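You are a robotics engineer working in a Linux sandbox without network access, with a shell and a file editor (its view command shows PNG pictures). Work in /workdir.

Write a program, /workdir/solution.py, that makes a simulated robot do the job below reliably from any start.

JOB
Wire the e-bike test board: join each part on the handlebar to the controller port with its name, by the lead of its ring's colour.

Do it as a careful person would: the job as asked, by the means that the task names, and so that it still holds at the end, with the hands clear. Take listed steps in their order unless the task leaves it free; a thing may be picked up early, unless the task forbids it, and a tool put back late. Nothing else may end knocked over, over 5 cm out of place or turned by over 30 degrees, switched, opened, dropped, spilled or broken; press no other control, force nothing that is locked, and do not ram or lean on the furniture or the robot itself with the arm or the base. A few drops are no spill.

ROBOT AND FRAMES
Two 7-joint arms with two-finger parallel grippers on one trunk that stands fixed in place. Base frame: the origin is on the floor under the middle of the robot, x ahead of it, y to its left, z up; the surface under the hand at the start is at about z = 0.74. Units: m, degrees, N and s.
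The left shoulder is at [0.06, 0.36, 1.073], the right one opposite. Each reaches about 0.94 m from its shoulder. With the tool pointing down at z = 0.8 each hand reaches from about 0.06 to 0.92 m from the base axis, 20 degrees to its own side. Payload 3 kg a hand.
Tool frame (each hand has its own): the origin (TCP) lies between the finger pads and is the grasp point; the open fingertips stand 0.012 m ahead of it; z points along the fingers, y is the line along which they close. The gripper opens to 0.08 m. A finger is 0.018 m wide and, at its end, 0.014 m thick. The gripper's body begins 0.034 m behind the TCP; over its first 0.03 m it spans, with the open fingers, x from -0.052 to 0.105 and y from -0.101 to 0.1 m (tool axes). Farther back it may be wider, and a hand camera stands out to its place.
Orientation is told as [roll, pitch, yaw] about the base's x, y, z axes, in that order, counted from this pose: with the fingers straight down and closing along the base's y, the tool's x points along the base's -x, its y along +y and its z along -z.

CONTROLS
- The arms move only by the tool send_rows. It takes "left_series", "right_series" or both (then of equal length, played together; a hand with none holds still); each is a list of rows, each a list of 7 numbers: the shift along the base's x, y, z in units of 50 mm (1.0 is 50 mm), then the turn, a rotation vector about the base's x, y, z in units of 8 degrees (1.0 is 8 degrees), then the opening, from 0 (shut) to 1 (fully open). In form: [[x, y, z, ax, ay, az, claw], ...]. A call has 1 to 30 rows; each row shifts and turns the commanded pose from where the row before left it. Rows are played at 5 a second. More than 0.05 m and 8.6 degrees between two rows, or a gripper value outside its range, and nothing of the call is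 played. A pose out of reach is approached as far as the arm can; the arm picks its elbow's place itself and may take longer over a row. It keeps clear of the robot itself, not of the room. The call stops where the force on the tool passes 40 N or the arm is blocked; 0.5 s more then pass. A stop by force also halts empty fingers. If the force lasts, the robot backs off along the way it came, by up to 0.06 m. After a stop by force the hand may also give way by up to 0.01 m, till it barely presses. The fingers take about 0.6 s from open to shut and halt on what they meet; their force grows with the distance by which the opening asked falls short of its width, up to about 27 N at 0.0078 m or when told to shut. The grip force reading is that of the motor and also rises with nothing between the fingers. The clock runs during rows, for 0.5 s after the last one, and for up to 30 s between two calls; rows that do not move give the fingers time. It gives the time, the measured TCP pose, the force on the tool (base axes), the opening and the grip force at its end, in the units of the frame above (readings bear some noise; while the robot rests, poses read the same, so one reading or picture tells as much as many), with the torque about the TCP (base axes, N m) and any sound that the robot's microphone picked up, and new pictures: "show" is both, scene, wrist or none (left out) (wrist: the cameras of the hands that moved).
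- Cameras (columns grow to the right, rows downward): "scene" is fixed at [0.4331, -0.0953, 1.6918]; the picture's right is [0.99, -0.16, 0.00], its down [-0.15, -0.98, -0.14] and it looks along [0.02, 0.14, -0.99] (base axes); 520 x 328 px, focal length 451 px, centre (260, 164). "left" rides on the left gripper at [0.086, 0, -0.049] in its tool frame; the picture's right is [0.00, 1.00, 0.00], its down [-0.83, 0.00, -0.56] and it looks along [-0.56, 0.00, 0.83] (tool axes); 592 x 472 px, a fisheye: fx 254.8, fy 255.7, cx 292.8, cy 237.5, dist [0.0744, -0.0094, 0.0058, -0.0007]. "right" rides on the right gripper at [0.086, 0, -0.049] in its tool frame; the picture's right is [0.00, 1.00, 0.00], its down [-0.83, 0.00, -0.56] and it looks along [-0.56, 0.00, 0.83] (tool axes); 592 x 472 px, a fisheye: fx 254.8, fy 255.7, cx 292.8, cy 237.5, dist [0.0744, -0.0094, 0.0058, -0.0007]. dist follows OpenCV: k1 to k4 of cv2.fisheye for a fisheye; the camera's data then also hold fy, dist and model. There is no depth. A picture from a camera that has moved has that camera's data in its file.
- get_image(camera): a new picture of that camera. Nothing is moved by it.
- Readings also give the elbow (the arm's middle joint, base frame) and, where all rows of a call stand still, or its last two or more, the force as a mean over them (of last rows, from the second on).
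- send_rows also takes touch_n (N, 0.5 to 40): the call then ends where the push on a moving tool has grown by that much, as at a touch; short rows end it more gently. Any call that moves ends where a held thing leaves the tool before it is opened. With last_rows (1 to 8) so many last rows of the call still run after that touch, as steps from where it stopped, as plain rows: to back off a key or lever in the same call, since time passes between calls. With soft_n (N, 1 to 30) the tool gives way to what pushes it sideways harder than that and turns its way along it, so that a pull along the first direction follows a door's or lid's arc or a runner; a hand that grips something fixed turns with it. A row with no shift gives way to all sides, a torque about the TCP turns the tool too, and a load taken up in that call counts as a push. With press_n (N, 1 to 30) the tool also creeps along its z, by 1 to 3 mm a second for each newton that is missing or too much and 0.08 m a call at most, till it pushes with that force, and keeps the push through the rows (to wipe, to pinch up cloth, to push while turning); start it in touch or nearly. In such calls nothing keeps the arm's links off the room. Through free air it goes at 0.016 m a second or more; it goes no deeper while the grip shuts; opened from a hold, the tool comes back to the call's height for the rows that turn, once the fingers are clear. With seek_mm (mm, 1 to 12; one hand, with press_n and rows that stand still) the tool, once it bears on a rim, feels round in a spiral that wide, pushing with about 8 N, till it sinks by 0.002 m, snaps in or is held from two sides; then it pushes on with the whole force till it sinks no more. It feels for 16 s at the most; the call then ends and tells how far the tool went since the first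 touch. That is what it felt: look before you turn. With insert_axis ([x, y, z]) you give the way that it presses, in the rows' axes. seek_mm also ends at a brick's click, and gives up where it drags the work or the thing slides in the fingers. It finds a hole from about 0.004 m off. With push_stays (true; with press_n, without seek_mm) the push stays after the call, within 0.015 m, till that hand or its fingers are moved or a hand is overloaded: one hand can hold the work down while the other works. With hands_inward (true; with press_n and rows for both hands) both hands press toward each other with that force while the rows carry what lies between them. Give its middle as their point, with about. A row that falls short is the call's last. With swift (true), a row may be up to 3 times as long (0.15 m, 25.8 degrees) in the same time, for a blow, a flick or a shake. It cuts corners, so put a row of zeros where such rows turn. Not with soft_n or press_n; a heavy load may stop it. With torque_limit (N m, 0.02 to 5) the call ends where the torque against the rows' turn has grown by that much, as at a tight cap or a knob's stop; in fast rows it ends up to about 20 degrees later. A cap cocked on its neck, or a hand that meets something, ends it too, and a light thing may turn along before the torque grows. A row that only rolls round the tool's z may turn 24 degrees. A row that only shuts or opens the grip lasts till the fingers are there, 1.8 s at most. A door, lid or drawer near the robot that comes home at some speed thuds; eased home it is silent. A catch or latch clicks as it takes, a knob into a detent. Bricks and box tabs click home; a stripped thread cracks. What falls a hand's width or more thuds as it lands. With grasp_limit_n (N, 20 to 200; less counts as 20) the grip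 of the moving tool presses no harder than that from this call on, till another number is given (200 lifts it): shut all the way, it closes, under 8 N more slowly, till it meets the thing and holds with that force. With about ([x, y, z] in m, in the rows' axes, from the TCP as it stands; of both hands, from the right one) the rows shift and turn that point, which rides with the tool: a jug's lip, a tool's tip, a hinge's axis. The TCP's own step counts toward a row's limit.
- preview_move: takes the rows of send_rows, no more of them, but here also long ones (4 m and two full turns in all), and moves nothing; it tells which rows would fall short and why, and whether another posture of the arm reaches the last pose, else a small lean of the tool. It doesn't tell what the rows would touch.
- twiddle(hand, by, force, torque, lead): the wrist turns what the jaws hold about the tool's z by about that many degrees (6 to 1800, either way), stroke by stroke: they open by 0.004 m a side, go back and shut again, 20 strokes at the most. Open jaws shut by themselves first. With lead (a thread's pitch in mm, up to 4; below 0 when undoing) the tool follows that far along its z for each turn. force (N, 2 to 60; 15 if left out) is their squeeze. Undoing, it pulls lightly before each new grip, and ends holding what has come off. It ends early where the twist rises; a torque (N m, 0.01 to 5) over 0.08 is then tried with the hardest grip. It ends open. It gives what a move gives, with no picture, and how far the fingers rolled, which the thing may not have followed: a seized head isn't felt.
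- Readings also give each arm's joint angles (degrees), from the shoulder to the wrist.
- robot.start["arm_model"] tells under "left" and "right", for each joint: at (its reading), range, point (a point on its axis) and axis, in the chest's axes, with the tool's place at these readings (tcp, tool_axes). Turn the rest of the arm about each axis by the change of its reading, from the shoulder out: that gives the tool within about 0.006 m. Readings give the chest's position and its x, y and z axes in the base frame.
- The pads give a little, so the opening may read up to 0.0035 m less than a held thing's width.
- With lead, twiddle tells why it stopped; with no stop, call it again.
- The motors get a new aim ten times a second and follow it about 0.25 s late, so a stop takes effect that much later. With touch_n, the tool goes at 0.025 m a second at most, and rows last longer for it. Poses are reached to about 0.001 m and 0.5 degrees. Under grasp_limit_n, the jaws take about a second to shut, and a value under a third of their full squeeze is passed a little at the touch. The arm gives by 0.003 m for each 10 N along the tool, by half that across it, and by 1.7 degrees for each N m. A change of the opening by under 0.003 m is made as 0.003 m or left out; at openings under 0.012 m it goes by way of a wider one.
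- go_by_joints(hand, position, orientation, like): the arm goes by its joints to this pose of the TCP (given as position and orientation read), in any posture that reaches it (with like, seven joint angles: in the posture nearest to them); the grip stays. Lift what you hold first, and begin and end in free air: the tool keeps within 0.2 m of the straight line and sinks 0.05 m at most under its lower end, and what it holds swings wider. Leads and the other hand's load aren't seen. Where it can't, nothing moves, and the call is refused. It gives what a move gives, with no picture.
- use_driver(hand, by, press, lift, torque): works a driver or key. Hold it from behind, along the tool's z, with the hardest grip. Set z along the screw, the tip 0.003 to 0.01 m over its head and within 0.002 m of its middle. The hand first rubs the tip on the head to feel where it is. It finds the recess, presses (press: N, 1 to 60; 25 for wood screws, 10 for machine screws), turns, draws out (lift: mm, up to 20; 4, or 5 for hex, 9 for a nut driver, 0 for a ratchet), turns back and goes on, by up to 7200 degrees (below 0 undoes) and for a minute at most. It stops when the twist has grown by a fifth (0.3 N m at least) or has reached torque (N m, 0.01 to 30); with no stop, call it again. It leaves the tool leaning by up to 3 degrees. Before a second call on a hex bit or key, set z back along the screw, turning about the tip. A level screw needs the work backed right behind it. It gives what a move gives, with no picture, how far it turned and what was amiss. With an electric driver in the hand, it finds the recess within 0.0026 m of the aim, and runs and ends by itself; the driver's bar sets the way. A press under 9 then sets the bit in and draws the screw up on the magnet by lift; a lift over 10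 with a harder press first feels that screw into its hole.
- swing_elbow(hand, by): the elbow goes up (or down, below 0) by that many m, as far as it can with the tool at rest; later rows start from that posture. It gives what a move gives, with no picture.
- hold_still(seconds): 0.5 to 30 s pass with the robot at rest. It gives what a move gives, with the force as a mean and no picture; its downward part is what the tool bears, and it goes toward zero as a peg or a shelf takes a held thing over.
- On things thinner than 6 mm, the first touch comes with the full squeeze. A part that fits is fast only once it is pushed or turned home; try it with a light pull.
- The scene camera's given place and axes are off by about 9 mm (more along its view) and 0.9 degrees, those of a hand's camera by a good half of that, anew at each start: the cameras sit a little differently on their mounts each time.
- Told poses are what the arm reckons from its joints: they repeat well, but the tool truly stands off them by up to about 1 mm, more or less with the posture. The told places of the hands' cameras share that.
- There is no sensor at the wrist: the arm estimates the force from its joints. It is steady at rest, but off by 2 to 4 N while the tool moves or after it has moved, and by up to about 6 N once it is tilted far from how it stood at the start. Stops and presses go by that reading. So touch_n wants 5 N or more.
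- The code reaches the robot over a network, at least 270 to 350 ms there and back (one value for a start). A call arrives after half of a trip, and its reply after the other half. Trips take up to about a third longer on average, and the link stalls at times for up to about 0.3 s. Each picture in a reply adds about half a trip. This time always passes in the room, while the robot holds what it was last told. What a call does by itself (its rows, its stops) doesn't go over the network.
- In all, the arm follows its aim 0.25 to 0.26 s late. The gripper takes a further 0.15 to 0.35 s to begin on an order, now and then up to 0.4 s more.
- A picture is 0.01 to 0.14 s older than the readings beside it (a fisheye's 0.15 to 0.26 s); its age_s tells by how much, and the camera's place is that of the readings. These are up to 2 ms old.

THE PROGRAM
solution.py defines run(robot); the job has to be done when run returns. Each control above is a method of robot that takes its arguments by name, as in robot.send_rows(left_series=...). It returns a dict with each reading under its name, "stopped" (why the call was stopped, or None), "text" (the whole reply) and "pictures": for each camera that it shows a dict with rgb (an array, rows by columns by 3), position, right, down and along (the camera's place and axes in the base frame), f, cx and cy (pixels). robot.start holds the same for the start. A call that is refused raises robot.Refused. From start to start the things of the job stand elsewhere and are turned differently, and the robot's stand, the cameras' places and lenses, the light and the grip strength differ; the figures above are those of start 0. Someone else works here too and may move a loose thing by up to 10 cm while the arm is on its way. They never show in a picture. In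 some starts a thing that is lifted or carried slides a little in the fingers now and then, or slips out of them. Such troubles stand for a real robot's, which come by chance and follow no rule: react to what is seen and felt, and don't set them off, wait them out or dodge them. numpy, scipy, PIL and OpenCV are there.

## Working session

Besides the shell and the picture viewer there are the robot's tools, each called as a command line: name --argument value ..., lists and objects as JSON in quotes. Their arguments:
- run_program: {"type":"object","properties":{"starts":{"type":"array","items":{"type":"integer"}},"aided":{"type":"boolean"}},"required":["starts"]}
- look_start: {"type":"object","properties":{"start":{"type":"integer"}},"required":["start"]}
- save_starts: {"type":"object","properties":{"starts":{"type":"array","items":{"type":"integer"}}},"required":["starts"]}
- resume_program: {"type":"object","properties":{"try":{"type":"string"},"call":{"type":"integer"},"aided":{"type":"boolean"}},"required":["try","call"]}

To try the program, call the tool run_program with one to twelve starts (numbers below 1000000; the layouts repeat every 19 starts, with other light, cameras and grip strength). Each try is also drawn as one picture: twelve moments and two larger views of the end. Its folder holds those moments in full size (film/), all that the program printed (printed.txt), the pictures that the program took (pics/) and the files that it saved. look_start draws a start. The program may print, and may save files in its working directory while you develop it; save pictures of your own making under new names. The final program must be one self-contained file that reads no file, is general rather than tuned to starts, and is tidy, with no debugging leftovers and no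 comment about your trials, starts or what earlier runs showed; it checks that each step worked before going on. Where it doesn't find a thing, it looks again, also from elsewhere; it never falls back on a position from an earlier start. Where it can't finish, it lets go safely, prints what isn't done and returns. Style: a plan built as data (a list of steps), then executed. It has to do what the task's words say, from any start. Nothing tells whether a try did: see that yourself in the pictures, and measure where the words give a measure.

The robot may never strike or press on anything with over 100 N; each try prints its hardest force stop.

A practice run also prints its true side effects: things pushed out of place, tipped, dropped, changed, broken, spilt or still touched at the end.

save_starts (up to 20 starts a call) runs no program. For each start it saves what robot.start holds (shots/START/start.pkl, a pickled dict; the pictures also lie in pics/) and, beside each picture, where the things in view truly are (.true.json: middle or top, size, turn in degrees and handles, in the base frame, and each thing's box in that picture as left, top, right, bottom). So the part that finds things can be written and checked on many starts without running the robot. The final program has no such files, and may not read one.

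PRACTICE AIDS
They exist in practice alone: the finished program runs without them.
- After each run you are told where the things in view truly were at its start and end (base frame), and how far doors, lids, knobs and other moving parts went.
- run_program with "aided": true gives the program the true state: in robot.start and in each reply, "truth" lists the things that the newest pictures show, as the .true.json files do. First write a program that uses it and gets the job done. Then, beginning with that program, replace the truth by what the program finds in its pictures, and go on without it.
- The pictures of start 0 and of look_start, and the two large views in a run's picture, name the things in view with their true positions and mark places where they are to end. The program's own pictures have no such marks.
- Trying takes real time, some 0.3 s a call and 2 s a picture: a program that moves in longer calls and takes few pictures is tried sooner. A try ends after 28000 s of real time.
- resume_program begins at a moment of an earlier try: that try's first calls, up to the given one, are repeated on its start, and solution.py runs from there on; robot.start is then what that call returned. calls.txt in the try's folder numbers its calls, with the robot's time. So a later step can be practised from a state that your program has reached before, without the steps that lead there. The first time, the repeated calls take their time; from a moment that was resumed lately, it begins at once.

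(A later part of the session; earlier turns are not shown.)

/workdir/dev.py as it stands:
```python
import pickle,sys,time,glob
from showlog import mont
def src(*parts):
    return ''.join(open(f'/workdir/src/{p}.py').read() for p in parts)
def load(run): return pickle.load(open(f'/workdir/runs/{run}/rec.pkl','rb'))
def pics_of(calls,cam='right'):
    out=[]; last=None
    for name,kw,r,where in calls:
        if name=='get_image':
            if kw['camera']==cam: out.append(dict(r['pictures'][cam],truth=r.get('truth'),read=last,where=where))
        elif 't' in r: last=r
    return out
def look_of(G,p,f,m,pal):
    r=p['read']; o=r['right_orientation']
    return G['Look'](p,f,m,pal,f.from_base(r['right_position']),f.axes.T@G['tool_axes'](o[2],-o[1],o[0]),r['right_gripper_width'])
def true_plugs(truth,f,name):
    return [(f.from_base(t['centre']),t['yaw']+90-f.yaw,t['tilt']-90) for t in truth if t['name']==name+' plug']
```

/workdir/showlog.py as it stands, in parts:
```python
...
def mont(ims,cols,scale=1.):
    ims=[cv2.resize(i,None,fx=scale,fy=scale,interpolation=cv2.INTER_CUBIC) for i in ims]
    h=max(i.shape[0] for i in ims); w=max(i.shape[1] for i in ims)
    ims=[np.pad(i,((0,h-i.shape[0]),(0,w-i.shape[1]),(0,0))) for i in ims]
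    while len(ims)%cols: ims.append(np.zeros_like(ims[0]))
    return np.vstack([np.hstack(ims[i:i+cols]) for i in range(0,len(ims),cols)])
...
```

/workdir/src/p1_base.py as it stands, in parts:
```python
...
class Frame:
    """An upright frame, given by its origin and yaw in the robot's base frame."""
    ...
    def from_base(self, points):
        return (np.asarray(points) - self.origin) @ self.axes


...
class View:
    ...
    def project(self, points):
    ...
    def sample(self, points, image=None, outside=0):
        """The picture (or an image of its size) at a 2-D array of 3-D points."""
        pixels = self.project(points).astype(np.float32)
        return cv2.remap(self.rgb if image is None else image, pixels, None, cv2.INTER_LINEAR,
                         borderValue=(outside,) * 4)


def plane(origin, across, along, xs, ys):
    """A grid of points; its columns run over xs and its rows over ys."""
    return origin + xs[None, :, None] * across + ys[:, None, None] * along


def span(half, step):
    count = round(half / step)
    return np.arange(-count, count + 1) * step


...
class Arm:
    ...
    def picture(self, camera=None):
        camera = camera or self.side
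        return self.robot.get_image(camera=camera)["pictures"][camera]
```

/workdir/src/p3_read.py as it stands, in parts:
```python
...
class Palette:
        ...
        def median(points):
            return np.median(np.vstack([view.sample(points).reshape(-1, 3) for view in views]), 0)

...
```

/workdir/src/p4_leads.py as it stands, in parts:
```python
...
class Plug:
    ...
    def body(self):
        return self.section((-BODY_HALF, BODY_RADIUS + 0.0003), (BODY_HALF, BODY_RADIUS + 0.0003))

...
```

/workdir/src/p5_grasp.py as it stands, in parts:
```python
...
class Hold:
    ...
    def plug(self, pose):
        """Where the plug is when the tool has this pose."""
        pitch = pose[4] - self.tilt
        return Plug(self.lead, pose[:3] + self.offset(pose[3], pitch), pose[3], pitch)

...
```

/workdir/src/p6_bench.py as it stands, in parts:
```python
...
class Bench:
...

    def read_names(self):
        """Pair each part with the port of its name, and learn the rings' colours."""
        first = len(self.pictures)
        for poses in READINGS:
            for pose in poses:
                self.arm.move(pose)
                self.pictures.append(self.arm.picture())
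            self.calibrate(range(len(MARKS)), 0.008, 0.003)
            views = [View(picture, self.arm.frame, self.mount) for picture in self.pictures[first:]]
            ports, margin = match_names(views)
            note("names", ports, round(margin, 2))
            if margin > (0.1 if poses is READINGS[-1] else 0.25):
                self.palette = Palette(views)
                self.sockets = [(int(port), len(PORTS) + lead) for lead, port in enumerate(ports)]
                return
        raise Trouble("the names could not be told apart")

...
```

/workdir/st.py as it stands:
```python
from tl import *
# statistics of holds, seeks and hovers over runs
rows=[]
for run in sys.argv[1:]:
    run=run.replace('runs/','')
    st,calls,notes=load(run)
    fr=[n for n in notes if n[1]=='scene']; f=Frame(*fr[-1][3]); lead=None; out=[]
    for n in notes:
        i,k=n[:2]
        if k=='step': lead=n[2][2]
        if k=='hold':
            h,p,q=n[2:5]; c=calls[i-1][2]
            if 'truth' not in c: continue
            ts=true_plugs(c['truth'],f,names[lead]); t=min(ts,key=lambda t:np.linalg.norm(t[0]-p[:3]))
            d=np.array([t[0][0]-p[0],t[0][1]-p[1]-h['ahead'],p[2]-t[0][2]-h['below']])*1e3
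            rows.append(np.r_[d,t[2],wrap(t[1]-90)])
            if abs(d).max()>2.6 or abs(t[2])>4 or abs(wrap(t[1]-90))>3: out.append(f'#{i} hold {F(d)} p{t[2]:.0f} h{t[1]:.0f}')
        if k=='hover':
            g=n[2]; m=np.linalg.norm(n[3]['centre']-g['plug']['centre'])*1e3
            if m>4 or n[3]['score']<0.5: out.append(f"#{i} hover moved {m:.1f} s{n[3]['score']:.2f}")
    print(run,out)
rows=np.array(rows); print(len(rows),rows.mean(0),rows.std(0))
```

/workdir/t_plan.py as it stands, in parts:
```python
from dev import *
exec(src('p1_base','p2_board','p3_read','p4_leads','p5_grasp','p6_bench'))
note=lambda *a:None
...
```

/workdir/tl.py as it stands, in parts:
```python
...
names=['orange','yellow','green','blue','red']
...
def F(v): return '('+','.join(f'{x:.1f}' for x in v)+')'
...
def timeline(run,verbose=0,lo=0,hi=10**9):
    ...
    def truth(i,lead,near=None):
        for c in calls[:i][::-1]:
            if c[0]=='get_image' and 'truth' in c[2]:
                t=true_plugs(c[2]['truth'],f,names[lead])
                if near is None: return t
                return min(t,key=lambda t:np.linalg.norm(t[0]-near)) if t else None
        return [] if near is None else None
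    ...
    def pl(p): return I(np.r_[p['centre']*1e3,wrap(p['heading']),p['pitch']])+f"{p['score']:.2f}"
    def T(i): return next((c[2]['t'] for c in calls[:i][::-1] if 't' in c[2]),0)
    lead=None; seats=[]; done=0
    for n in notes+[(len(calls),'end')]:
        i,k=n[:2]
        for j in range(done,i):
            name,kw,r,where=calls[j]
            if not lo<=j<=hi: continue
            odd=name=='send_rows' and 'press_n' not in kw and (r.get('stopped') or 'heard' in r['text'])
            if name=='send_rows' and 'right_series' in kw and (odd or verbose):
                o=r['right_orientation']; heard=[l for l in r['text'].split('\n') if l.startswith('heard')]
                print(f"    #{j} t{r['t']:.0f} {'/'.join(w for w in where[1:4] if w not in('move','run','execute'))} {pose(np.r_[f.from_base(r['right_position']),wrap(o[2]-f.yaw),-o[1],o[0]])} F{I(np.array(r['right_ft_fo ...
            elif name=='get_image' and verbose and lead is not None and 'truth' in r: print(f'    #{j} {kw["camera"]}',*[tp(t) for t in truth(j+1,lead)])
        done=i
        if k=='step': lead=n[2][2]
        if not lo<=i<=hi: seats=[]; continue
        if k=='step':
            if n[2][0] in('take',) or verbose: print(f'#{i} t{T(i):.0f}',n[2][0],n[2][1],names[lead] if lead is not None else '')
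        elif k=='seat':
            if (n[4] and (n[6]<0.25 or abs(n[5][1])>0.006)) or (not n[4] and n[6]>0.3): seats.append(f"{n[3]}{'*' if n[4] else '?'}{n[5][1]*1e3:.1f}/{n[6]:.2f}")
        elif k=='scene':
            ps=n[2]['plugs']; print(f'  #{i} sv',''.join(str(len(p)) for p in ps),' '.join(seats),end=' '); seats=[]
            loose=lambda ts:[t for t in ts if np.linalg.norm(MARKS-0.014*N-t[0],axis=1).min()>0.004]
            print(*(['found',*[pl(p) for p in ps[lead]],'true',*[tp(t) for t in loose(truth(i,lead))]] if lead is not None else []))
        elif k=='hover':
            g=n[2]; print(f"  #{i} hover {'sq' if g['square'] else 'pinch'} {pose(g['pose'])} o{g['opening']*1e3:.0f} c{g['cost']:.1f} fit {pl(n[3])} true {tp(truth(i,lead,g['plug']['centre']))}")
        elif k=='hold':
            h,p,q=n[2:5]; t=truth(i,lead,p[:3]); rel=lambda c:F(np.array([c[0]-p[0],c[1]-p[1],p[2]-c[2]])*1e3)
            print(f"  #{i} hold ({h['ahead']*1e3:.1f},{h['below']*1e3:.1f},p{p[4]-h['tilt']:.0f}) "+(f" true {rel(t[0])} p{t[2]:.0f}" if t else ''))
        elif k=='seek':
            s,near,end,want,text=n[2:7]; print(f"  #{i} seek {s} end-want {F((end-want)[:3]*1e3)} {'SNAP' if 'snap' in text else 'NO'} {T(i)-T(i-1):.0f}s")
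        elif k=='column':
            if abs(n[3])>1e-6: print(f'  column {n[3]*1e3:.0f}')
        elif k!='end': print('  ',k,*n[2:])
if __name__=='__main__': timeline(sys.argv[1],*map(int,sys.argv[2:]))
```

```bash
cd /workdir; sed -i "s/^        if k=='hold':/        if k=='hold':/" st.py; python st.py runs/027_*; sed -i "s/elif k!='end': print('  ',k,\*n\[2:\])/elif k=='touch': print(f'  t{n[2]}',end='')\n        elif k!='end': print('  ',k,*n[2:])/" tl.py;  python tl.py 027_start109 | cut -c1-170
```

```text
027_start102 ['#78 hold (0.4,0.5,3.0) p-3 h91', '#205 hold (0.2,-0.2,-3.6) p5 h90', '#221 hover moved 5.0 s0.94', '#227 hold (-0.3,-0.7,-3.6) p1 h90']
027_start105 []
027_start106 ['#157 hold (0.4,-1.2,-0.3) p0 h270', '#180 hold (-0.1,-0.7,-0.6) p0 h269', '#379 hold (-0.4,0.5,-1.6) p-2 h264', '#386 hold (-0.1,-0.5,-0.5) p-6 h258']
027_start107 ['#56 hold (-0.5,-1.5,0.1) p6 h91']
027_start108 ['#59 hold (-0.2,-2.5,0.0) p5 h88']
027_start109 ['#202 hold (0.3,0.8,0.1) p0 h93', '#209 hold (0.1,-0.6,1.9) p-13 h17', '#214 hold (-0.4,-0.4,1.1) p-8 h21', '#324 hold (-0.1,0.3,-0.0) p0 h269']
027_start110 ['#246 hold (-0.3,-1.0,0.8) p8 h87', '#252 hold (-0.4,-0.5,0.5) p7 h88', '#258 hold (-0.1,-1.7,1.0) p5 h89', '#328 hold (-0.4,-1.5,1.1) p5 h90']
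027_start111 ['#59 hold (0.5,-0.4,-0.1) p5 h90', '#92 hold (0.4,-1.5,0.2) p14 h89', '#99 hold (0.5,-6.1,0.2) p24 h88', '#134 hold (-0.1,1.0,1.5) p8 h90', '#139 hold (0.2,0.4,1.8) p8 h92', '#187 hold (0.9,1.1,1.1) p2 h233', '#194 hold (-0.3,0.0,0.3) p5 h219', '#216 hold (0.2,0.2,0.7) p1 h294', '#328 hold (-0.6,0.9,1.5) p5 h92', '#333 hold (-0.1,1.6,1.2) p5 h91', '#369 hold (0.6,1.2,5.3) p1 h91', '#374 hold (0.3,-1.7,6.7) p-5 h91', '#381 hold (0.2,-8.3,12.6) p-60 h94', '#416 hold (0.4,1.1,1.0) p2 h96', '#497 hold (-0.3,-0.3,-0.2) p3 h123']
027_start112 ['#60 hold (0.0,-7.9,-0.2) p-9 h93', '#66 hold (0.7,-13.2,-0.2) p-7 h94', '#118 hold (0.1,0.7,-0.7) p2 h271', '#156 hold (0.1,0.2,-0.8) p0 h270', '#317 hold (0.1,0.7,0.1) p5 h93']
027_start113 ['#59 hold (-0.1,-0.3,1.3) p-6 h89', '#134 hold (-0.3,-0.1,0.3) p7 h90', '#140 hold (0.6,0.1,1.1) p5 h90', '#255 hold (-0.1,-0.1,1.0) p5 h90']
027_start98 ['#273 hold (0.1,-5.3,-0.2) p6 h94', '#278 hold (0.4,-7.6,-0.4) p4 h93']
027_start99 ['#37 hold (-0.0,0.3,3.0) p-7 h89', '#42 hold (-0.8,-1.2,5.6) p-22 h87', '#225 hover moved 4.7 s0.89', '#231 hold (0.8,2.5,-2.8) p12 h88', '#236 hold (-0.0,0.6,-5.8) p33 h86', '#243 hold (-0.0,-5.7,-7.1) p90 h85', '#288 hold (-0.0,0.1,-0.9) p-2 h78', '#295 hold (-0.5,-1.6,-0.1) p-6 h73']
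170 [ 0.  -0.3  0.2  1.3  3. ] [ 0.4  1.8  1.7  9.5 41.4]
   names [1 0 4 2 3] 1.33
  #19 sv 22222  
#19 t31 take (2, 20.0) green
  #21 hover sq (134,-187,15,-1,20) o22 c0.0 fit (140,-187,6,-1,-1)0.72 true (141,-188,6,-1,0)
  #30 hold (6.0,8.4,p0)  true (0.1,7.0,7.6) p0
  t7.0  #34 seek 4 end-want (1.5,-0.9,-1.4) SNAP 2s
#37 t87 take (2, 28.0) green
  #46 sv 22122  found (328,-122,6,13,0)0.89 true (329,-122,7,14,0)
  #48 hover sq (323,-124,16,13,28) o22 c0.1 fit (328,-122,6,14,-1)0.85 true (329,-122,7,14,0)
  #54 hold (5.0,8.9,p0)  true (0.1,5.8,8.5) p0
  t7.9  #58 seek 7 end-want (1.1,-1.3,1.3) SNAP 2s
#61 t153 take (0, 20.0) orange
  #70 sv 22022  found (-82,-158,6,-177,0)0.85 (273,-145,6,3,0)0.87 true (-82,-159,7,-178,0) (274,-145,7,4,0)
  #72 hover sq (267,-145,15,3,20) o22 c0.0 fit (273,-144,6,3,-1)0.81 true (274,-145,7,4,0)
  #81 hold (6.5,8.3,p0)  true (0.4,7.5,7.4) p2
  t6.8  #85 seek 1 end-want (1.7,-1.0,-1.2) SNAP 2s
#88 t222 take (0, 28.0) orange
  #96 sv 12022  found (220,-164,6,1,0)0.85 true (221,-164,7,2,0)
  #98 hover sq (214,-164,16,1,28) o22 c0.0 fit (221,-164,6,2,-1)0.90 true (221,-164,7,2,0)
  #104 hold (6.5,8.9,p-0)  true (0.2,7.8,8.8) p0
  t7.9  #107 seek 5 end-want (2.8,-6.0,1.9) NO 17s
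  #110 hold (6.5,8.9,p-0)  true (0.3,7.5,9.5) p-4
  t8.4  #113 seek 5 end-want (1.1,-1.5,1.5) SNAP 4s
#115 t293 take (3, 20.0) blue
  #124 sv 02022  found (157,-117,6,0,0)0.88 (-196,-118,6,179,0)0.70 true (-197,-118,6,-180,0) (158,-118,6,0,0)
  #126 hover sq (151,-117,15,0,20) o22 c0.7 fit (158,-117,6,-0,-1)0.85 true (158,-118,6,0,0)
  column -20
  #135 hold (6.0,11.4,p0)  true (0.2,7.1,11.1) p1
  t7.9  #139 seek 2 end-want (1.6,-0.8,-1.6) SNAP 2s
#142 t362 take (3, 28.0) blue
  #151 sv 02012  found (241,-155,6,14,0)0.90 true (243,-155,7,15,0)
  #153 hover sq (235,-156,16,14,28) o22 c0.0 fit (241,-154,6,15,-1)0.85 true (243,-155,7,15,0)
  #159 hold (5.8,8.9,p0)  true (0.5,6.7,7.6) p0
  t6.9  #163 seek 8 end-want (1.0,-1.3,-0.7) SNAP 2s
#166 t426 take (1, 20.0) yellow
  #175 sv 02002  found (179,-55,6,-1,0)0.83 (-176,-49,6,177,0)0.83 true (-176,-49,6,179,0) (180,-55,6,-1,0)
  #177 hover pinch (179,-55,13,-1,0) o18 c1.6 fit (179,-55,6,-2,-0)0.82 true (180,-55,6,-1,0)
  #191 sv 02002  found (300,-119,6,-2,0)0.84 (-54,-80,6,176,0)0.86 true (-53,-80,7,174,0) (301,-120,7,-1,0)
  #193 hover sq (294,-119,15,-2,20) o22 c0.0 fit (300,-119,6,-2,-1)0.91 true (301,-120,7,-1,0)
  #202 hold (6.7,8.2,p0)  true (0.3,7.5,8.3) p0
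  t7.6  #206 seek 0 end-want (2.2,-4.3,3.5) NO 2s
  #209 hold (6.7,8.2,p-2)  true (0.1,6.2,10.1) p-13
  t9.1  #212 seek 0 end-want (0.9,-6.0,4.8) NO 17s
  #214 hold (6.7,8.2,p-1)  true (-0.4,6.4,9.3) p-8
  t9.5  #218 seek 0 end-want (1.0,-4.2,5.4) NO 2s
    #227 t605 send/set_down (-104,-111,22,170,20,0) F(1,0,0) w11.8  the force on the tool changed by as much as  
    #229 t609 send/let_go (-104,-113,200,170,20,-0) F(-1,2,-2) w19.8  ['heard: pop']
  #239 sv 12002 1*19.7/-0.38 found (-113,-118,6,163,0)0.86 (239,-131,6,10,0)0.88 true (240,-131,7,10,0) (-112,-118,7,162,0)
  #247 sv 12002 1*0.7/-0.46 found (-113,-118,6,163,0)0.83 (239,-131,6,10,0)0.87 true (240,-131,7,10,0) (-112,-118,7,162,0)
#247 t640 take (0, 20.0) orange
  #249 hover pinch (-8,-132,20,10,0) o18 c2.6 fit (-12,-132,8,14,12)0.73 true (-11,-132,7,12,0)
    #253 t658 send/set_down (60,-83,39,10,-13,0) F(2,-1,-0) w11.2  the force on the tool passed its limit at 40 
  #263 sv 12002  found (34,-88,10,26,-12)0.82 true (-189,34,95,92,-1) (35,-88,10,-180,-15)
  #265 hover pinch (34,-88,21,61,0) o31 c2.9 fit (35,-87,9,26,-12)0.93 true (35,-88,10,-180,-15)
    #269 t691 send/set_down (48,-83,36,10,12,3) F(-0,-4,3) w11.5  the force on the tool changed by as much as  
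  #279 sv 12002  found (41,-92,6,23,0)0.84 true (-189,34,95,92,-1) (42,-91,9,-175,-9)
  #281 hover pinch (36,-94,18,43,0) o26 c3.4 fit (43,-89,6,22,-1)0.88 true (42,-91,9,-175,-9)
    #285 t725 send/set_down (48,-84,36,10,-0,-1) F(2,1,-1) w11.8  the force on the tool passed its limit at 40 
  #296 sv 12002  found (43,-85,10,24,-15)0.81 true (-189,34,95,92,0) (44,-85,10,-177,-17)
#296 t741 take (0, 20.0) orange
  #298 hover pinch (37,-89,20,44,15) o27 c2.2 fit (43,-84,10,24,-16)0.90 true (44,-85,10,-177,-17)
    #301 t759 send/carry (40,-86,42,10,30,2) F(1,-4,2) w11.5  the force on the tool passed its limit at 40 
    #304 t765 send/set_down (41,-85,39,9,30,3) F(1,-4,-1) w11.5  the force on the tool changed by as much as  
  #316 sv 12002  found (24,-104,12,16,-11)0.85 true (-189,34,95,92,0) (25,-105,12,172,-14)
#316 t784 take (0, 20.0) orange
  #318 hover sq (18,-106,21,16,9) o22 c0.6 fit (25,-104,12,17,-11)0.90 true (25,-105,12,172,-14)
  #324 hold (8.5,7.2,p0)  true (-0.1,8.8,7.2) p0
  t6.3  #327 seek 1 end-want (2.5,-0.7,0.2) SNAP 10s
#329 t825 take (1, 20.0) yellow
  #337 sv 02002  found (239,-131,6,10,0)0.90 (-113,-118,6,163,0)0.90 true (240,-131,7,10,0) (-112,-118,7,162,0)
  #339 hover pinch (240,-132,15,238,15) o46 c3.0 fit (239,-131,6,11,0)0.91 true (240,-131,7,10,0)
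  #354 sv 02002  found (-63,-133,6,177,0)0.87 (289,-109,6,2,0)0.85 true (290,-109,6,1,0) (-64,-133,7,177,0)
  #356 hover sq (283,-109,15,2,20) o22 c0.0 fit (290,-108,6,1,-0)0.92 true (290,-109,6,1,0)
  #365 hold (5.6,8.4,p0)  true (0.6,6.1,8.4) p0
  t6.7  #368 seek 0 end-want (2.1,-0.6,2.1) SNAP 11s
#370 t926 take (1, 28.0) yellow
  #378 sv 01002  found (164,-135,6,6,0)0.87 true (165,-135,7,7,0)
  #380 hover sq (158,-135,16,6,28) o22 c0.3 fit (164,-135,6,6,-1)0.81 true (165,-135,7,7,0)
  #386 hold (5.5,9.7,p0)  true (0.1,7.1,9.5) p0
  t7.3  #390 seek 6 end-want (1.2,-0.8,2.8) SNAP 2s
#393 t990 take (4, 20.0) red
  #402 sv 00002  found (232,-99,6,1,0)0.87 (-122,-80,6,172,0)0.85 true (-122,-80,7,173,0) (233,-100,7,1,0)
  #404 hover sq (226,-99,15,1,20) o22 c0.1 fit (232,-99,6,1,-1)0.88 true (233,-100,7,1,0)
  column -45
  #413 hold (6.0,8.5,p0)  true (-0.1,6.2,8.0) p1
  t6.4  #416 seek 3 end-want (1.7,-0.7,0.2) SNAP 9s
#418 t1055 take (4, 28.0) red
  #427 sv 00001  found (249,-128,6,35,0)0.89 true (250,-127,7,36,0)
  #429 hover sq (245,-131,16,35,28) o22 c0.0 fit (249,-127,6,36,-1)0.89 true (250,-127,7,36,0)
  #435 hold (6.3,9.2,p0)  true (-0.4,6.6,9.0) p0
  t7.3  #438 seek 9 end-want (2.1,-0.9,0.5) SNAP 10s
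  #449 sv 00000  found true
```

```bash
cd /workdir && python tl.py 027_start111 | cut -c1-150 | sed 's/the force on the tool //'
```

```text
   names [1 0 4 2 3] 1.19
  #19 sv 22222  
#19 t31 take (2, 20.0) green
  #21 hover sq (146,-198,15,-0,20) o22 c0.0 fit (152,-198,6,-0,-1)0.76 true (154,-199,5,-0,0)
  #30 hold (5.6,8.5,p0)  true (0.5,6.3,8.8) p0
  t6.6  #33 seek 4 end-want (1.4,-0.3,-0.2) SNAP 10s
#35 t88 take (2, 28.0) green
  #44 sv 22122  found (341,-155,6,4,0)0.86 true (342,-155,6,5,0)
  #46 hover sq (335,-155,16,4,28) o22 c0.0 fit (341,-155,6,5,-1)0.81 true (342,-155,6,5,0)
  #52 hold (6.1,9.3,p0)  true (0.6,7.3,10.3) p-1
  t6.8  #56 seek 7 end-want (1.9,-4.2,-2.6) NO 2s
  #59 hold (6.1,9.3,p0)  true (0.5,5.7,9.2) p5
  t5.7  #62 seek 7 end-want (0.7,0.2,-1.6) SNAP 2s
#65 t166 take (0, 20.0) orange
  #74 sv 22022  found (197,-147,6,-2,0)0.84 (-157,-147,6,-180,0)0.79 true (-157,-148,6,180,0) (198,-148,6,-1,0)
  #76 hover sq (191,-147,15,-2,20) o22 c0.0 fit (197,-147,6,-1,-1)0.86 true (198,-148,6,-1,0)
  #85 hold (6.0,8.6,p0)  true (0.0,7.2,9.8) p3
  t6.5  #89 seek 1 end-want (1.1,-3.4,-5.1) NO 2s
  #92 hold (6.0,8.6,p0)  true (0.4,4.5,8.8) p14
  t7.6  #96 seek 1 end-want (0.4,1.1,-8.9) NO 2s
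  #99 hold (6.0,8.6,p-3)  true (0.5,-0.1,8.8) p24
  t1.5  #102 seek 1 end-want (-0.8,4.3,-6.2) NO 2s
    #111 t300 send/set_down (-104,-110,33,170,20,0) F(-3,1,3) w11.8  changed by as much as  
  #123 sv 22022  found (230,-184,6,-13,0)0.84 (-113,-109,8,-168,7)0.81 true (232,-185,6,-12,0) (-113,-110,7,169,9)
#123 t320 take (3, 20.0) blue
  #125 hover sq (149,-117,15,0,20) o22 c0.0 fit (156,-118,6,0,-1)0.80 true (157,-118,6,-0,0)
  column -20
  #134 hold (5.5,8.1,p-0)  true (-0.1,6.4,9.6) p8
  t6.9  #137 seek 2 end-want (1.7,-6.2,-2.1) NO 9s
  #139 hold (5.5,8.1,p-0)  true (0.2,5.9,9.9) p8
  t7.0  #142 seek 2 end-want (0.5,-0.1,-0.0) SNAP 16s
#144 t400 take (3, 28.0) blue
  #152 sv 22012  found (231,-124,6,12,0)0.88 true (232,-125,6,12,0)
  #154 hover sq (225,-125,16,12,28) o22 c0.0 fit (231,-124,6,12,-1)0.82 true (232,-125,6,12,0)
  #160 hold (6.7,8.8,p0)  true (-0.3,7.4,9.1) p0
  t7.0  #164 seek 8 end-want (2.1,-1.2,-1.2) SNAP 2s
#167 t456 take (0, 20.0) orange
  #176 sv 12002  found (353,-211,6,-19,0)0.77 true (355,-212,6,157,0) (20,-113,6,22,0)
  #178 hover sq (347,-209,15,-19,20) o22 c0.0 fit (354,-211,6,-19,-1)0.89 true (355,-212,6,157,0)
  #187 hold (6.8,9.0,p0)  true (0.9,8.0,10.1) p2
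  t6.4  #191 seek 1 end-want (2.0,-4.3,-1.3) NO 2s
  #194 hold (6.8,9.0,p-1)  true (-0.3,6.9,9.3) p5
  t5.8  #197 seek 1 end-want (0.5,-0.2,-1.2) SNAP 2s
#200 t538 take (0, 28.0) orange
  #208 sv 12002  found (191,-73,6,74,0)0.83 true (192,-73,6,-104,0)
  #210 hover sq (190,-79,16,74,28) o22 c0.2 fit (191,-73,6,73,-1)0.92 true (192,-73,6,-104,0)
  #216 hold (5.7,9.4,p0)  true (0.2,5.9,10.1) p1
  t5.7  #219 seek 5 end-want (0.3,-0.3,0.1) SNAP 2s
#222 t586 take (1, 20.0) yellow
  #231 sv 02002  found (-205,-44,6,-180,0)0.82 (150,-39,6,-1,0)0.69 true (-204,-45,6,-179,0) (152,-39,6,1,0)
  #233 hover pinch (153,-41,16,144,28) o32 c2.9 fit (150,-39,6,-2,1)0.85 true (152,-39,6,1,0)
    #233 t612 send/pick (153,-41,19,144,28,0) F(-0,1,0) w31.4  changed by as much as  
  #247 sv 02002  found (300,-110,6,2,0)0.81 (-50,-57,6,171,0)0.87 true (-50,-57,6,170,0) (302,-111,5,2,0)
  #249 hover sq (294,-110,15,2,20) o22 c0.0 fit (300,-110,6,2,-0)0.88 true (302,-111,5,2,0)
  #258 hold (6.2,8.2,p0)  true (0.9,7.4,9.0) p0
  t6.6  #262 seek 0 end-want (1.6,0.0,0.3) SNAP 2s
#265 t700 take (1, 28.0) yellow
  #273 sv 01002  found (163,-130,6,21,0)0.84 true (165,-130,6,21,0)
  #275 hover sq (157,-132,16,21,28) o22 c0.2 fit (164,-130,6,21,-1)0.89 true (165,-130,6,21,0)
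  #281 hold (6.3,9.7,p0)  true (0.8,7.3,10.5) p4
  t6.7  #285 seek 6 end-want (1.7,-1.0,-2.1) SNAP 2s
#288 t756 take (4, 20.0) red
  #296 sv 00002  found (260,-38,6,17,0)0.74 (-90,-93,6,-176,0)0.85 true (-89,-94,6,-174,0) (262,-39,6,16,0)
  #298 hover pinch (259,-40,15,37,15) o27 c1.5 fit (260,-39,6,17,-0)0.91 true (262,-39,6,16,0)
  #312 sv 00002  found (320,-110,6,-0,0)0.75 (-34,-103,6,178,0)0.83 true (-33,-103,6,178,0) (322,-111,5,-1,0)
  #314 hover sq (314,-110,15,-0,20) o22 c0.0 fit (320,-111,6,-1,-1)0.87 true (322,-111,5,-1,0)
  column -55
  #323 hold (6.5,8.5,p0)  true (0.3,7.9,8.9) p2
  t6.9  #326 seek 3 end-want (2.2,-6.5,-1.2) NO 9s
  #328 hold (6.5,8.5,p-1)  true (-0.6,7.4,10.0) p5
  t6.9  #331 seek 3 end-want (1.9,-6.1,-1.9) NO 9s
  #333 hold (6.5,8.5,p-1)  true (-0.1,8.1,9.7) p5
  t6.5  #337 seek 3 end-want (2.0,-2.8,-2.8) NO 2s
  #358 sv 00002  found (-111,-111,7,168,-6)0.81 (241,-121,6,6,0)0.81 true (242,-122,6,6,0) (-110,-111,7,169,-6)
#358 t940 take (4, 20.0) red
  #360 hover sq (235,-122,15,6,20) o22 c0.0 fit (241,-122,6,6,-1)0.78 true (242,-122,6,6,0)
  column -55
  #369 hold (7.1,9.1,p-0)  true (0.6,8.3,14.4) p1
  t10.3  #372 seek 3 end-want (-0.7,-8.0,-2.6) NO 17s
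  #374 hold (7.1,9.1,p0)  true (0.3,5.4,15.8) p-5
  t8.2  #378 seek 3 end-want (-0.7,9.3,5.2) NO 2s
  #381 hold (7.1,9.1,p-3)  true (0.2,-1.2,21.7) p-60
  t-8.8  #384 seek 3 end-want (0.5,8.9,-0.1) NO 2s
    #393 t1062 send/set_down (-101,-112,40,170,20,0) F(1,0,1) w11.5  changed by as much as  
  #405 sv 00002  found (-107,-122,6,125,0)0.87 (228,-106,6,8,0)0.83 true (-106,-122,6,123,0) (229,-107,6,9,0)
#405 t1084 take (4, 20.0) red
  #407 hover sq (222,-107,15,8,20) o22 c0.1 fit (229,-107,6,8,-1)0.90 true (229,-107,6,9,0)
  column -55
  #416 hold (6.6,8.1,p0)  true (0.4,7.7,9.1) p2
  t6.2  #419 seek 3 end-want (2.2,-0.1,-1.0) SNAP 10s
#421 t1138 take (4, 28.0) red
  #430 sv 00000  found true (-13,-257,-119,-77,-62)
  #438 sv 00000  found true (-13,-257,-119,-77,-62)
  #446 sv 00000  found true (-13,-257,-119,-77,-62)
  #455 sv 00000  found true (-13,-257,-119,-77,-62)
  #468 sv 00000  found true (-11,-256,-120,-74,-62)
    #471 t1248 send/withdraw (39,-47,50,91,20,-0) F(-5,9,6) w12.6  ['heard: pop']
    #473 t1252 send/carry (43,-84,165,90,20,0) F(0,1,1) w0.0  ['heard: thud']
  #486 sv 00001  found (28,-97,8,86,-10)0.88 true (12,-256,-211,-7,-58) (29,-98,8,12,-11)
#486 t1270 take (4, 20.0) red
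  #488 hover sq (28,-103,17,86,10) o22 c0.6 fit (28,-97,8,86,-11)0.88 true (29,-98,8,12,-11)
  column -50
  #497 hold (6.3,8.0,p0)  true (-0.3,6.0,7.8) p3
  t4.6  #500 seek 3 end-want (0.4,0.2,-1.5) SNAP 2s
#503 t1318 take (4, 28.0) red
  #511 sv 00000  found true (-2,-260,-124,-53,-66)
  #519 sv 00000  found true (-2,-260,-124,-53,-66)
  #527 sv 00000  found true (-2,-260,-124,-53,-66)
  #536 sv 00000  found true (-2,-260,-124,-53,-66)
```

```bash
cd /workdir && cat > st2.py <<'EOF'
from tl import *
for run in sys.argv[1:]:
    run=run.replace('runs/','')
    st,calls,notes=load(run)
    fr=[n for n in notes if n[1]=='scene']; f=Frame(*fr[-1][3]); m=fr[-1][4]
    cand=[np.array([0.5717,0.0563,0.74])+np.array([a+b,b-a,0])*0.05*math.sqrt(.5) for a in range(-3,4) for b in range(-3,4)]
    o=min(cand,key=lambda c:np.linalg.norm(c-f.origin)); err=f.from_base(o)*1e3
    s=np.array([np.r_[(n[4]-n[5])[:3]*1e3,n[2]] for n in notes if n[1]=='seek' and 'snap' in n[6]])
    g=np.median([c[2]['right_gripper_force'] for c in calls if c[0]=='send_rows' and 0.011<c[2]['right_gripper_width']<0.0125])
    print(f'{run:14s} true origin in est frame {F(err)} yaw {-45-f.yaw:.2f}  ports {F(np.median(s[s[:,3]<5,:3],0))} rings {F(np.median(s[s[:,3]>=5,:3],0))} mount {F(m[:3]*1e3)} grip {g:.0f}')
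EOF
python st2.py runs/017_* runs/027_*
```

```text
017_start0     true origin in est frame (-1.2,-0.8,0.3) yaw -0.12  ports (-1.0,0.7,0.1) rings (-1.0,0.7,-0.4) mount (2.5,3.4,10.1) grip 27
017_start1     true origin in est frame (0.1,-0.6,0.5) yaw -0.05  ports (0.5,-1.1,0.3) rings (0.7,-1.0,0.3) mount (7.7,-3.0,4.1) grip 45
017_start2     true origin in est frame (-0.3,0.3,0.5) yaw 0.00  ports (0.1,0.2,0.3) rings (0.1,-0.2,0.2) mount (2.9,0.2,5.5) grip 45
017_start5     true origin in est frame (-2.2,-0.4,0.0) yaw -0.04  ports (-1.1,1.1,0.4) rings (-1.1,1.5,-0.2) mount (-5.3,-1.2,-2.1) grip 32
017_start6     true origin in est frame (-1.8,-0.5,-0.5) yaw -0.10  ports (-1.2,1.8,0.5) rings (-1.0,1.2,0.0) mount (-1.1,-4.3,-8.7) grip 33
017_start7     true origin in est frame (-0.1,0.3,0.3) yaw -0.31  ports (0.3,0.9,0.3) rings (0.4,1.1,0.0) mount (0.9,-0.7,-3.9) grip 24
017_start8     true origin in est frame (0.2,0.6,0.7) yaw 0.01  ports (0.8,0.1,0.1) rings (0.7,-0.5,0.4) mount (5.5,3.2,-1.9) grip 42
017_start9     true origin in est frame (-2.2,-0.2,-0.1) yaw 0.07  ports (-1.1,1.8,0.7) rings (-1.1,0.9,0.5) mount (-1.9,-1.7,11.9) grip 42
027_start102   true origin in est frame (-0.8,-0.1,0.5) yaw -0.05  ports (-0.3,0.6,-0.4) rings (-0.0,0.1,-0.1) mount (0.1,1.4,-7.9) grip 37
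027_start105   true origin in est frame (0.1,-1.3,-0.2) yaw 0.04  ports (0.8,-1.1,0.6) rings (0.9,-1.2,1.5) mount (-0.8,-2.4,9.2) grip 42
027_start106   true origin in est frame (-1.8,0.3,0.3) yaw -0.12  ports (-1.1,2.1,0.1) rings (-0.9,1.5,-0.3) mount (-3.9,2.0,-2.7) grip 30
027_start107   true origin in est frame (-0.7,-1.1,-0.7) yaw -0.11  ports (-0.1,0.3,-0.0) rings (-0.0,-0.2,-0.5) mount (-4.5,3.2,3.3) grip 30
027_start108   true origin in est frame (-1.2,-0.7,-0.2) yaw -0.03  ports (-0.3,0.0,-0.1) rings (-0.3,0.2,-0.1) mount (-1.1,-0.8,-2.3) grip 35
027_start109   true origin in est frame (0.2,-1.0,0.1) yaw 0.02  ports (1.7,-0.7,-0.5) rings (1.1,-1.3,1.3) mount (2.0,2.1,1.7) grip 42
027_start110   true origin in est frame (-1.7,-1.1,-0.9) yaw 0.05  ports (-0.8,1.1,-0.6) rings (-1.1,0.3,-0.3) mount (-5.5,1.2,-9.2) grip 26
027_start111   true origin in est frame (0.4,-1.0,-0.7) yaw -0.05  ports (1.0,-0.1,-0.6) rings (1.2,-0.6,-1.4) mount (-1.7,-2.8,2.2) grip 32
027_start112   true origin in est frame (-1.2,-0.1,0.3) yaw 0.00  ports (-0.7,1.3,-0.7) rings (-0.5,0.6,-0.6) mount (-3.6,5.8,8.4) grip 22
027_start113   true origin in est frame (-0.7,-0.6,-0.5) yaw -0.04  ports (-0.0,0.1,-1.0) rings (0.1,-0.3,0.3) mount (-7.0,0.5,3.3) grip 44
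027_start98    true origin in est frame (-1.6,-0.2,0.2) yaw -0.03  ports (-0.7,1.1,0.0) rings (-0.8,0.9,-0.2) mount (-0.1,-0.2,0.5) grip 26
027_start99    true origin in est frame (-0.1,-0.8,-0.2) yaw 0.04  ports (1.3,0.4,0.5) rings (0.9,-0.5,0.3) mount (-3.5,-1.4,1.4) grip 37
```

```bash
cd /workdir && cat > st3.py <<'EOF'
from tl import *
rows=[]
for run in sys.argv[1:]:
    run=run.replace('runs/','')
    st,calls,notes=load(run)
    fr=[n for n in notes if n[1]=='scene']; f=Frame(*fr[-1][3]); lead=None; first=True; cur=[]
    for n in notes:
        i,k=n[:2]
        if k=='step': lead=n[2][2]; first=True
        if k=='hold':
            h,p,q=n[2:5]; c=calls[i-1][2]
            ts=true_plugs(c['truth'],f,names[lead]); t=min(ts,key=lambda t:np.linalg.norm(t[0]-p[:3]))
            d=np.array([t[0][0]-p[0],t[0][1]-p[1]-h['ahead'],p[2]-t[0][2]-h['below']])*1e3; i0=i
        if k=='touch': touch=n[2]; it=i
        if k=='seek':
            if first: cur.append((i0,n[2],*d,t[2],touch,i-it,'snap' in n[6],*((n[4]-n[5])[:3]*1e3)))
            first=False
    cur=np.array(cur); ok=cur[cur[:,8]>0]; off=np.median(ok[:,9:],0); base=np.median(cur[:,2:5],0)
    bad=cur[(cur[:,8]==0)|(abs(cur[:,5])>3.5)|(abs(cur[:,2:5]-base).max(1)>2.2)]
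    print(run[4:],'off',F(off),'base',F(base),'touch',' '.join(f'{x:.1f}' for x in cur[:,6]))
    for b in bad: print(f'     #{b[0]:.0f} s{b[1]:.0f} hold {F(b[2:5]-base)} p{b[5]:.0f} t{b[6]} calls{b[7]:.0f} {"OK" if b[8] else "FAIL"} end {F(b[9:]-off)}')
EOF
python st3.py runs/027_*
```

```text
start102 off (-0.1,0.3,-0.3) base (-0.1,0.2,-0.9) touch 5.0 5.4 8.6 4.9 4.2 4.6 8.2 3.9 4.2 4.6
     #78 s2 hold (0.5,0.3,3.9) p-3 t8.6 calls1 OK end (-0.2,1.0,3.3)
     #205 s0 hold (0.3,-0.4,-2.8) p5 t8.2 calls1 OK end (0.5,1.3,-4.0)
     #227 s6 hold (-0.2,-0.9,-2.7) p1 t3.9 calls1 OK end (0.1,1.0,-2.8)
start105 off (0.9,-1.1,1.3) base (0.3,0.7,-0.4) touch 6.5 6.0 5.8 6.1 6.1 7.5 6.8 6.6 6.2 6.1
     #165 s8 hold (0.1,-0.3,-0.1) p4 t6.1 calls2 OK end (-0.1,0.8,0.1)
     #265 s7 hold (-0.4,0.8,-0.0) p1 t7.5 calls1 FAIL end (-0.2,-5.1,0.3)
     #329 s1 hold (0.0,1.4,-0.1) p1 t6.8 calls1 FAIL end (-0.2,-5.3,0.4)
     #420 s9 hold (-0.0,0.1,-0.6) p4 t6.1 calls2 OK end (-0.4,-0.1,0.6)
start106 off (-1.0,1.8,-0.3) base (-0.1,-0.8,-0.6) touch 3.0 5.2 5.0 4.1 3.1 4.0 4.2 4.1 5.6 5.0 6.5 4.6 4.0 3.0 9.0
     #379 s7 hold (-0.3,1.3,-1.0) p-2 t6.5 calls2 FAIL end (0.5,-5.1,3.0)
start107 off (-0.1,0.3,-0.0) base (-0.1,-0.1,0.6) touch 6.3 5.9 5.5 6.4 4.9 5.9 5.3 6.7 5.7 5.7
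     #49 s0 hold (0.0,1.1,-1.1) p1 t6.3 calls2 FAIL end (0.6,-3.1,-2.4)
start108 off (-0.3,0.0,-0.1) base (0.1,-0.0,-0.0) touch 5.4 6.1 5.6 5.5 6.2 5.5 6.4 5.8 5.2 5.0
     #52 s5 hold (-0.6,0.3,0.0) p1 t6.1 calls2 FAIL end (-1.3,-2.3,-3.0)
     #134 s2 hold (0.0,0.4,-0.0) p4 t6.2 calls1 OK end (-1.2,-0.0,0.6)
start109 off (1.7,-0.8,0.2) base (0.2,0.9,-0.3) touch 7.0 7.9 6.8 7.9 7.9 6.9 7.6 6.3 6.7 7.3 6.4 7.3
     #104 s5 hold (0.0,0.5,0.2) p0 t7.9 calls1 FAIL end (1.1,-5.2,1.7)
     #202 s0 hold (0.1,-0.1,0.3) p0 t7.6 calls2 FAIL end (0.5,-3.5,3.3)
start110 off (-1.0,0.5,-0.6) base (-0.0,-0.8,0.5) touch 4.9 4.6 4.7 5.2 6.7 5.0 5.0 5.8 5.2 4.3 5.3
     #246 s0 hold (-0.3,-0.2,0.3) p8 t5.8 calls1 FAIL end (0.3,-5.2,-2.5)
     #322 s3 hold (0.4,-1.0,0.1) p4 t4.3 calls1 FAIL end (0.5,-3.0,-0.9)
     #350 s9 hold (-0.5,0.6,0.2) p4 t5.3 calls1 OK end (0.1,-0.5,-1.1)
start111 off (1.6,-0.3,-1.0) base (0.4,1.1,0.8) touch 6.6 6.8 6.5 6.9 7.0 6.4 5.7 6.6 6.7 6.9 10.3 6.2 4.6
     #52 s7 hold (0.3,0.1,0.2) p-1 t6.8 calls2 FAIL end (0.3,-3.9,-1.6)
     #85 s1 hold (-0.4,0.1,0.4) p3 t6.5 calls2 FAIL end (-0.5,-3.2,-4.1)
     #134 s2 hold (-0.4,-0.1,0.7) p8 t6.9 calls1 FAIL end (0.0,-5.9,-1.1)
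     #187 s1 hold (0.6,0.0,0.3) p2 t6.4 calls2 FAIL end (0.4,-4.0,-0.3)
     #281 s6 hold (0.4,-0.1,0.0) p4 t6.7 calls2 OK end (0.1,-0.7,-1.1)
     #323 s3 hold (-0.1,0.3,-0.4) p2 t6.9 calls1 FAIL end (0.6,-6.2,-0.2)
     #369 s3 hold (0.3,0.1,4.5) p1 t10.3 calls1 FAIL end (-2.3,-7.7,-1.6)
start112 off (-0.6,0.7,-0.7) base (0.1,0.2,-0.7) touch 5.3 6.1 5.3 4.6 5.4 5.6 5.4 5.4 4.9 3.6 5.8
     #53 s7 hold (-0.4,-0.5,-0.2) p-1 t6.1 calls2 FAIL end (0.7,2.0,4.8)
     #317 s6 hold (-0.0,0.5,0.8) p5 t5.8 calls1 OK end (0.1,-1.0,-0.3)
start113 off (0.1,-0.3,0.3) base (0.1,0.4,0.5) touch 6.2 6.0 6.0 6.8 5.7 6.5 5.9 6.6 5.9 5.8
     #52 s7 hold (0.2,-0.1,-0.2) p-1 t6.0 calls2 FAIL end (-0.1,-3.9,3.5)
     #134 s2 hold (-0.5,-0.5,-0.2) p7 t5.7 calls1 FAIL end (-0.4,-3.9,-1.9)
     #255 s3 hold (-0.2,-0.5,0.4) p5 t5.9 calls1 FAIL end (-0.2,-1.9,-1.7)
start98 off (-0.8,0.9,-0.1) base (-0.2,-0.7,0.0) touch 3.9 3.7 3.1 4.6 4.7 5.0 4.7 4.1 4.5 4.3 4.2 4.9
     #267 s6 hold (-0.5,0.1,0.7) p0 t4.5 calls1 FAIL end (0.0,-0.8,-2.2)
start99 off (1.1,-0.1,0.3) base (-0.0,0.6,-0.3) touch 6.8 6.2 6.8 7.5 7.1 7.4 11.6 6.3 6.9 6.5 6.8 7.3 6.7 8.7
     #30 s4 hold (0.2,0.8,0.7) p1 t6.8 calls2 FAIL end (-0.4,-3.9,3.8)
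     #231 s6 hold (0.8,2.0,-2.5) p12 t11.6 calls1 FAIL end (1.7,-6.8,0.4)
     #288 s6 hold (-0.0,-0.5,-0.6) p-2 t6.3 calls2 FAIL end (0.4,-3.6,2.4)
```

```bash
cd /workdir && cat > hd.py <<'EOF'
from tl import *
import glob
G={}; exec(src('p1_base','p2_board','p3_read','p4_leads','p5_grasp'),G)
def collect(runs):
    out=[]
    for run in runs:
        run=run.replace('runs/','')
        st,calls,notes=load(run)
        fr=[n for n in notes if n[1]=='scene']; f=G['Frame'](*fr[-1][3]); m=fr[-1][4]
        pics=[c[2]['pictures']['right'] for c in calls if c[0]=='get_image' and 'read_names' in c[3]]
        pal=G['Palette']([G['View'](p,f,m) for p in pics])
        lead=None
        for n in notes:
            i,k=n[:2]
            if k=='step': lead=n[2][2]; sock=n[2][1][0] if n[2][1] else None
            if k=='hold':
                h,p=n[2:4]; c=calls[i-1][2]
                r=next(c2[2] for c2 in calls[:i][::-1] if 't' in c2[2])
                ts=true_plugs(c['truth'],f,names[lead]); t=min(ts,key=lambda t:np.linalg.norm(t[0]-p[:3]))
                out.append(dict(run=run,i=i,lead=lead,socket=sock,hold=h,pose=p,true=t,pic=dict(c['pictures']['right'],read=r),frame=(f.origin,f.yaw),mount=m,pal=vars(pal)))
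    return out
def look(d,G=G):
    pal=G['Palette'].__new__(G['Palette']); vars(pal).update(d['pal'])
    return look_of(G,d['pic'],G['Frame'](*d['frame']),d['mount'],pal)
if __name__=='__main__':
    D=collect(sorted(glob.glob('runs/017_*')+glob.glob('runs/027_*'))); pickle.dump(D,open('holds.pkl','wb')); print(len(D))
EOF
python hd.py && cat > hv.py <<'EOF'
from hd import *
D=pickle.load(open('holds.pkl','rb'))
sel=[('027_start111',85),('027_start111',134),('027_start111',369),('027_start111',92),('027_start113',52),('027_start113',59),('027_start102',205),('027_start99',231),('027_start110',246),('027_start112',60),('017_start0',96),('017_start0',140)]
ims=[]
for r,i in sel:
    d=next(d for d in D if d['run']==r and d['i']==i); L=look(d)
    c=L.project(d['true'][0]); x,y=c.round().astype(int)
    im=L.rgb[y-60:y+60,x-60:x+60]; im=np.clip(im*min(2.5,200/np.percentile(im.max(2),90)),0,255).astype(np.uint8)
    im=cv2.resize(im,None,fx=3,fy=3,interpolation=cv2.INTER_CUBIC)
    P=G['Plug'](d['lead'],d['true'][0],90,d['true'][2])
    for q in L.project(P.body()): cv2.circle(im,tuple((((q-[x-60,y-60])+0.5)*3).astype(int).tolist()),1,(255,255,255),-1)
    im=im[::-1,::-1].copy(); cv2.putText(im,f"{r[9:]} {i} p{d['true'][2]:.0f}",(5,20),0,0.6,(255,255,255),2); ims.append(im)
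cv2.imwrite('v/m.png',mont(ims,4,1.0)[:,:,::-1])
EOF
python hv.py
```

```text
259
```

View /workdir/v/m.png

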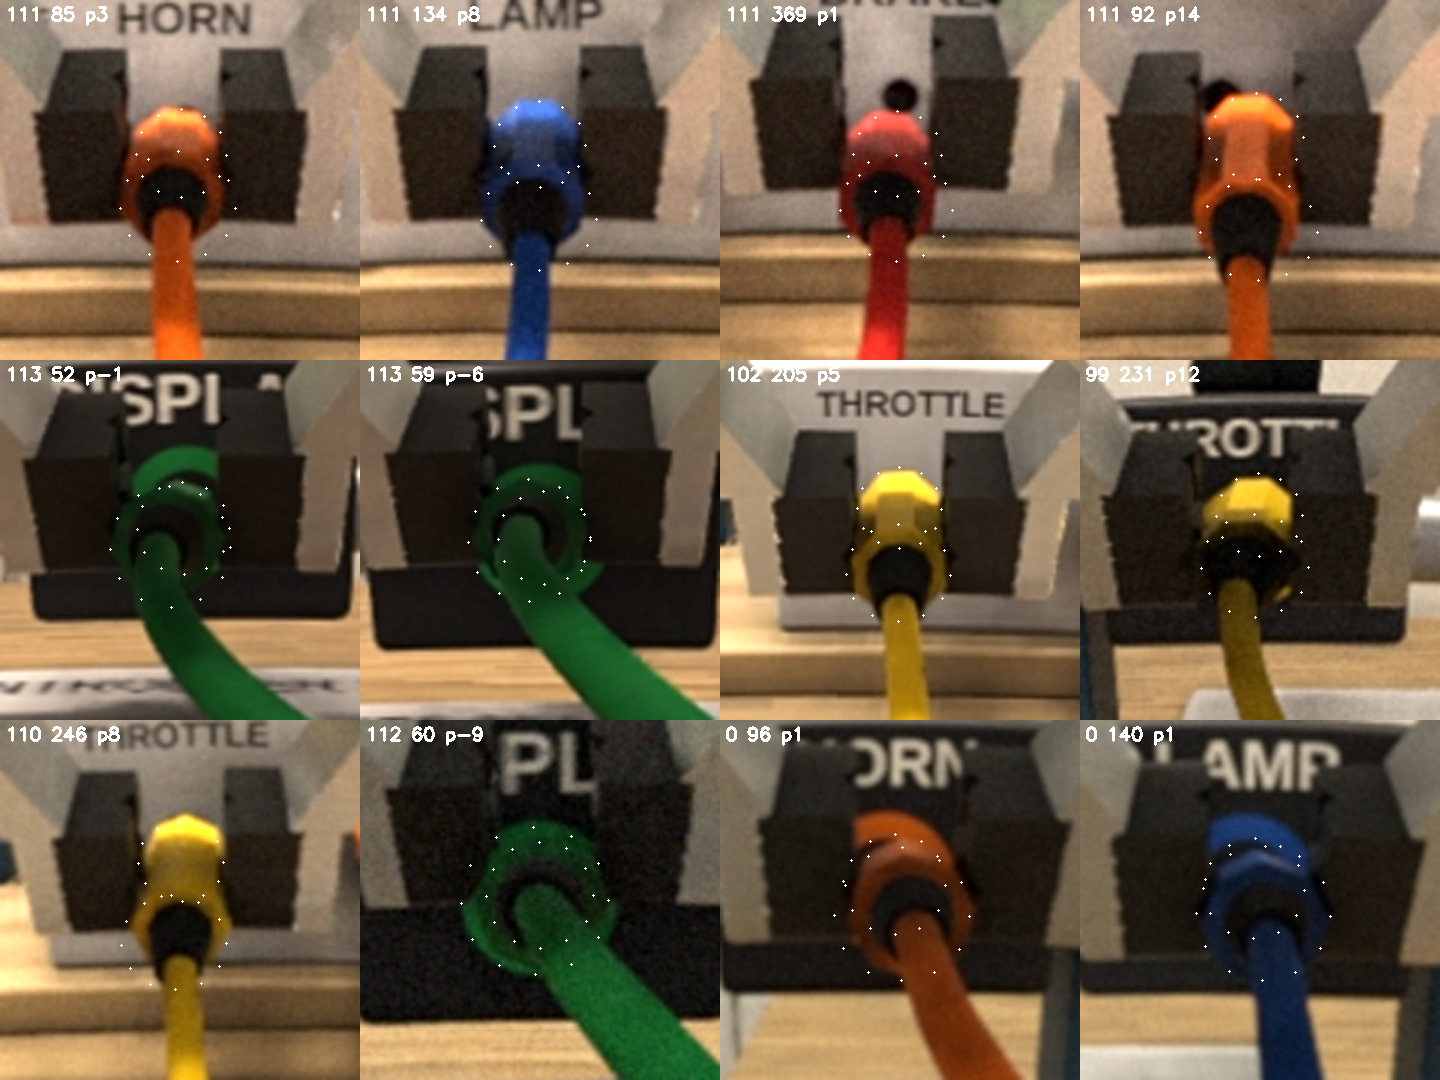

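```bash
cd /workdir && cat > he.py <<'EOF'
from hd import *
D=pickle.load(open('holds.pkl','rb'))
ims=[]
for d in D[::3]:
    L=look(d); h=G['Hold'](**d['hold']); P=h.plug(d['pose']); rear=P.centre-0.014*P.axis
    pts=plane(rear,U,-Z,span(0.009,0.00025),span(0.016,0.00025))
    im=L.sample(pts); im=np.clip(im*min(2.5,200/np.percentile(im.max(2),90)),0,255).astype(np.uint8)
    cv=np.repeat((L.sample(pts,L.covers[d['lead']])*255).astype(np.uint8)[...,None],3,2)
    im=np.hstack([im,cv]); cv2.putText(im,f"p{d['true'][2]:.0f}",(75,12),0,0.4,(0,255,255),1); ims.append(im)
cv2.imwrite('v/m.png',mont(ims[:80],10,1.0)[:,:,::-1])
EOF
python he.py
```

```text
(no output)
```

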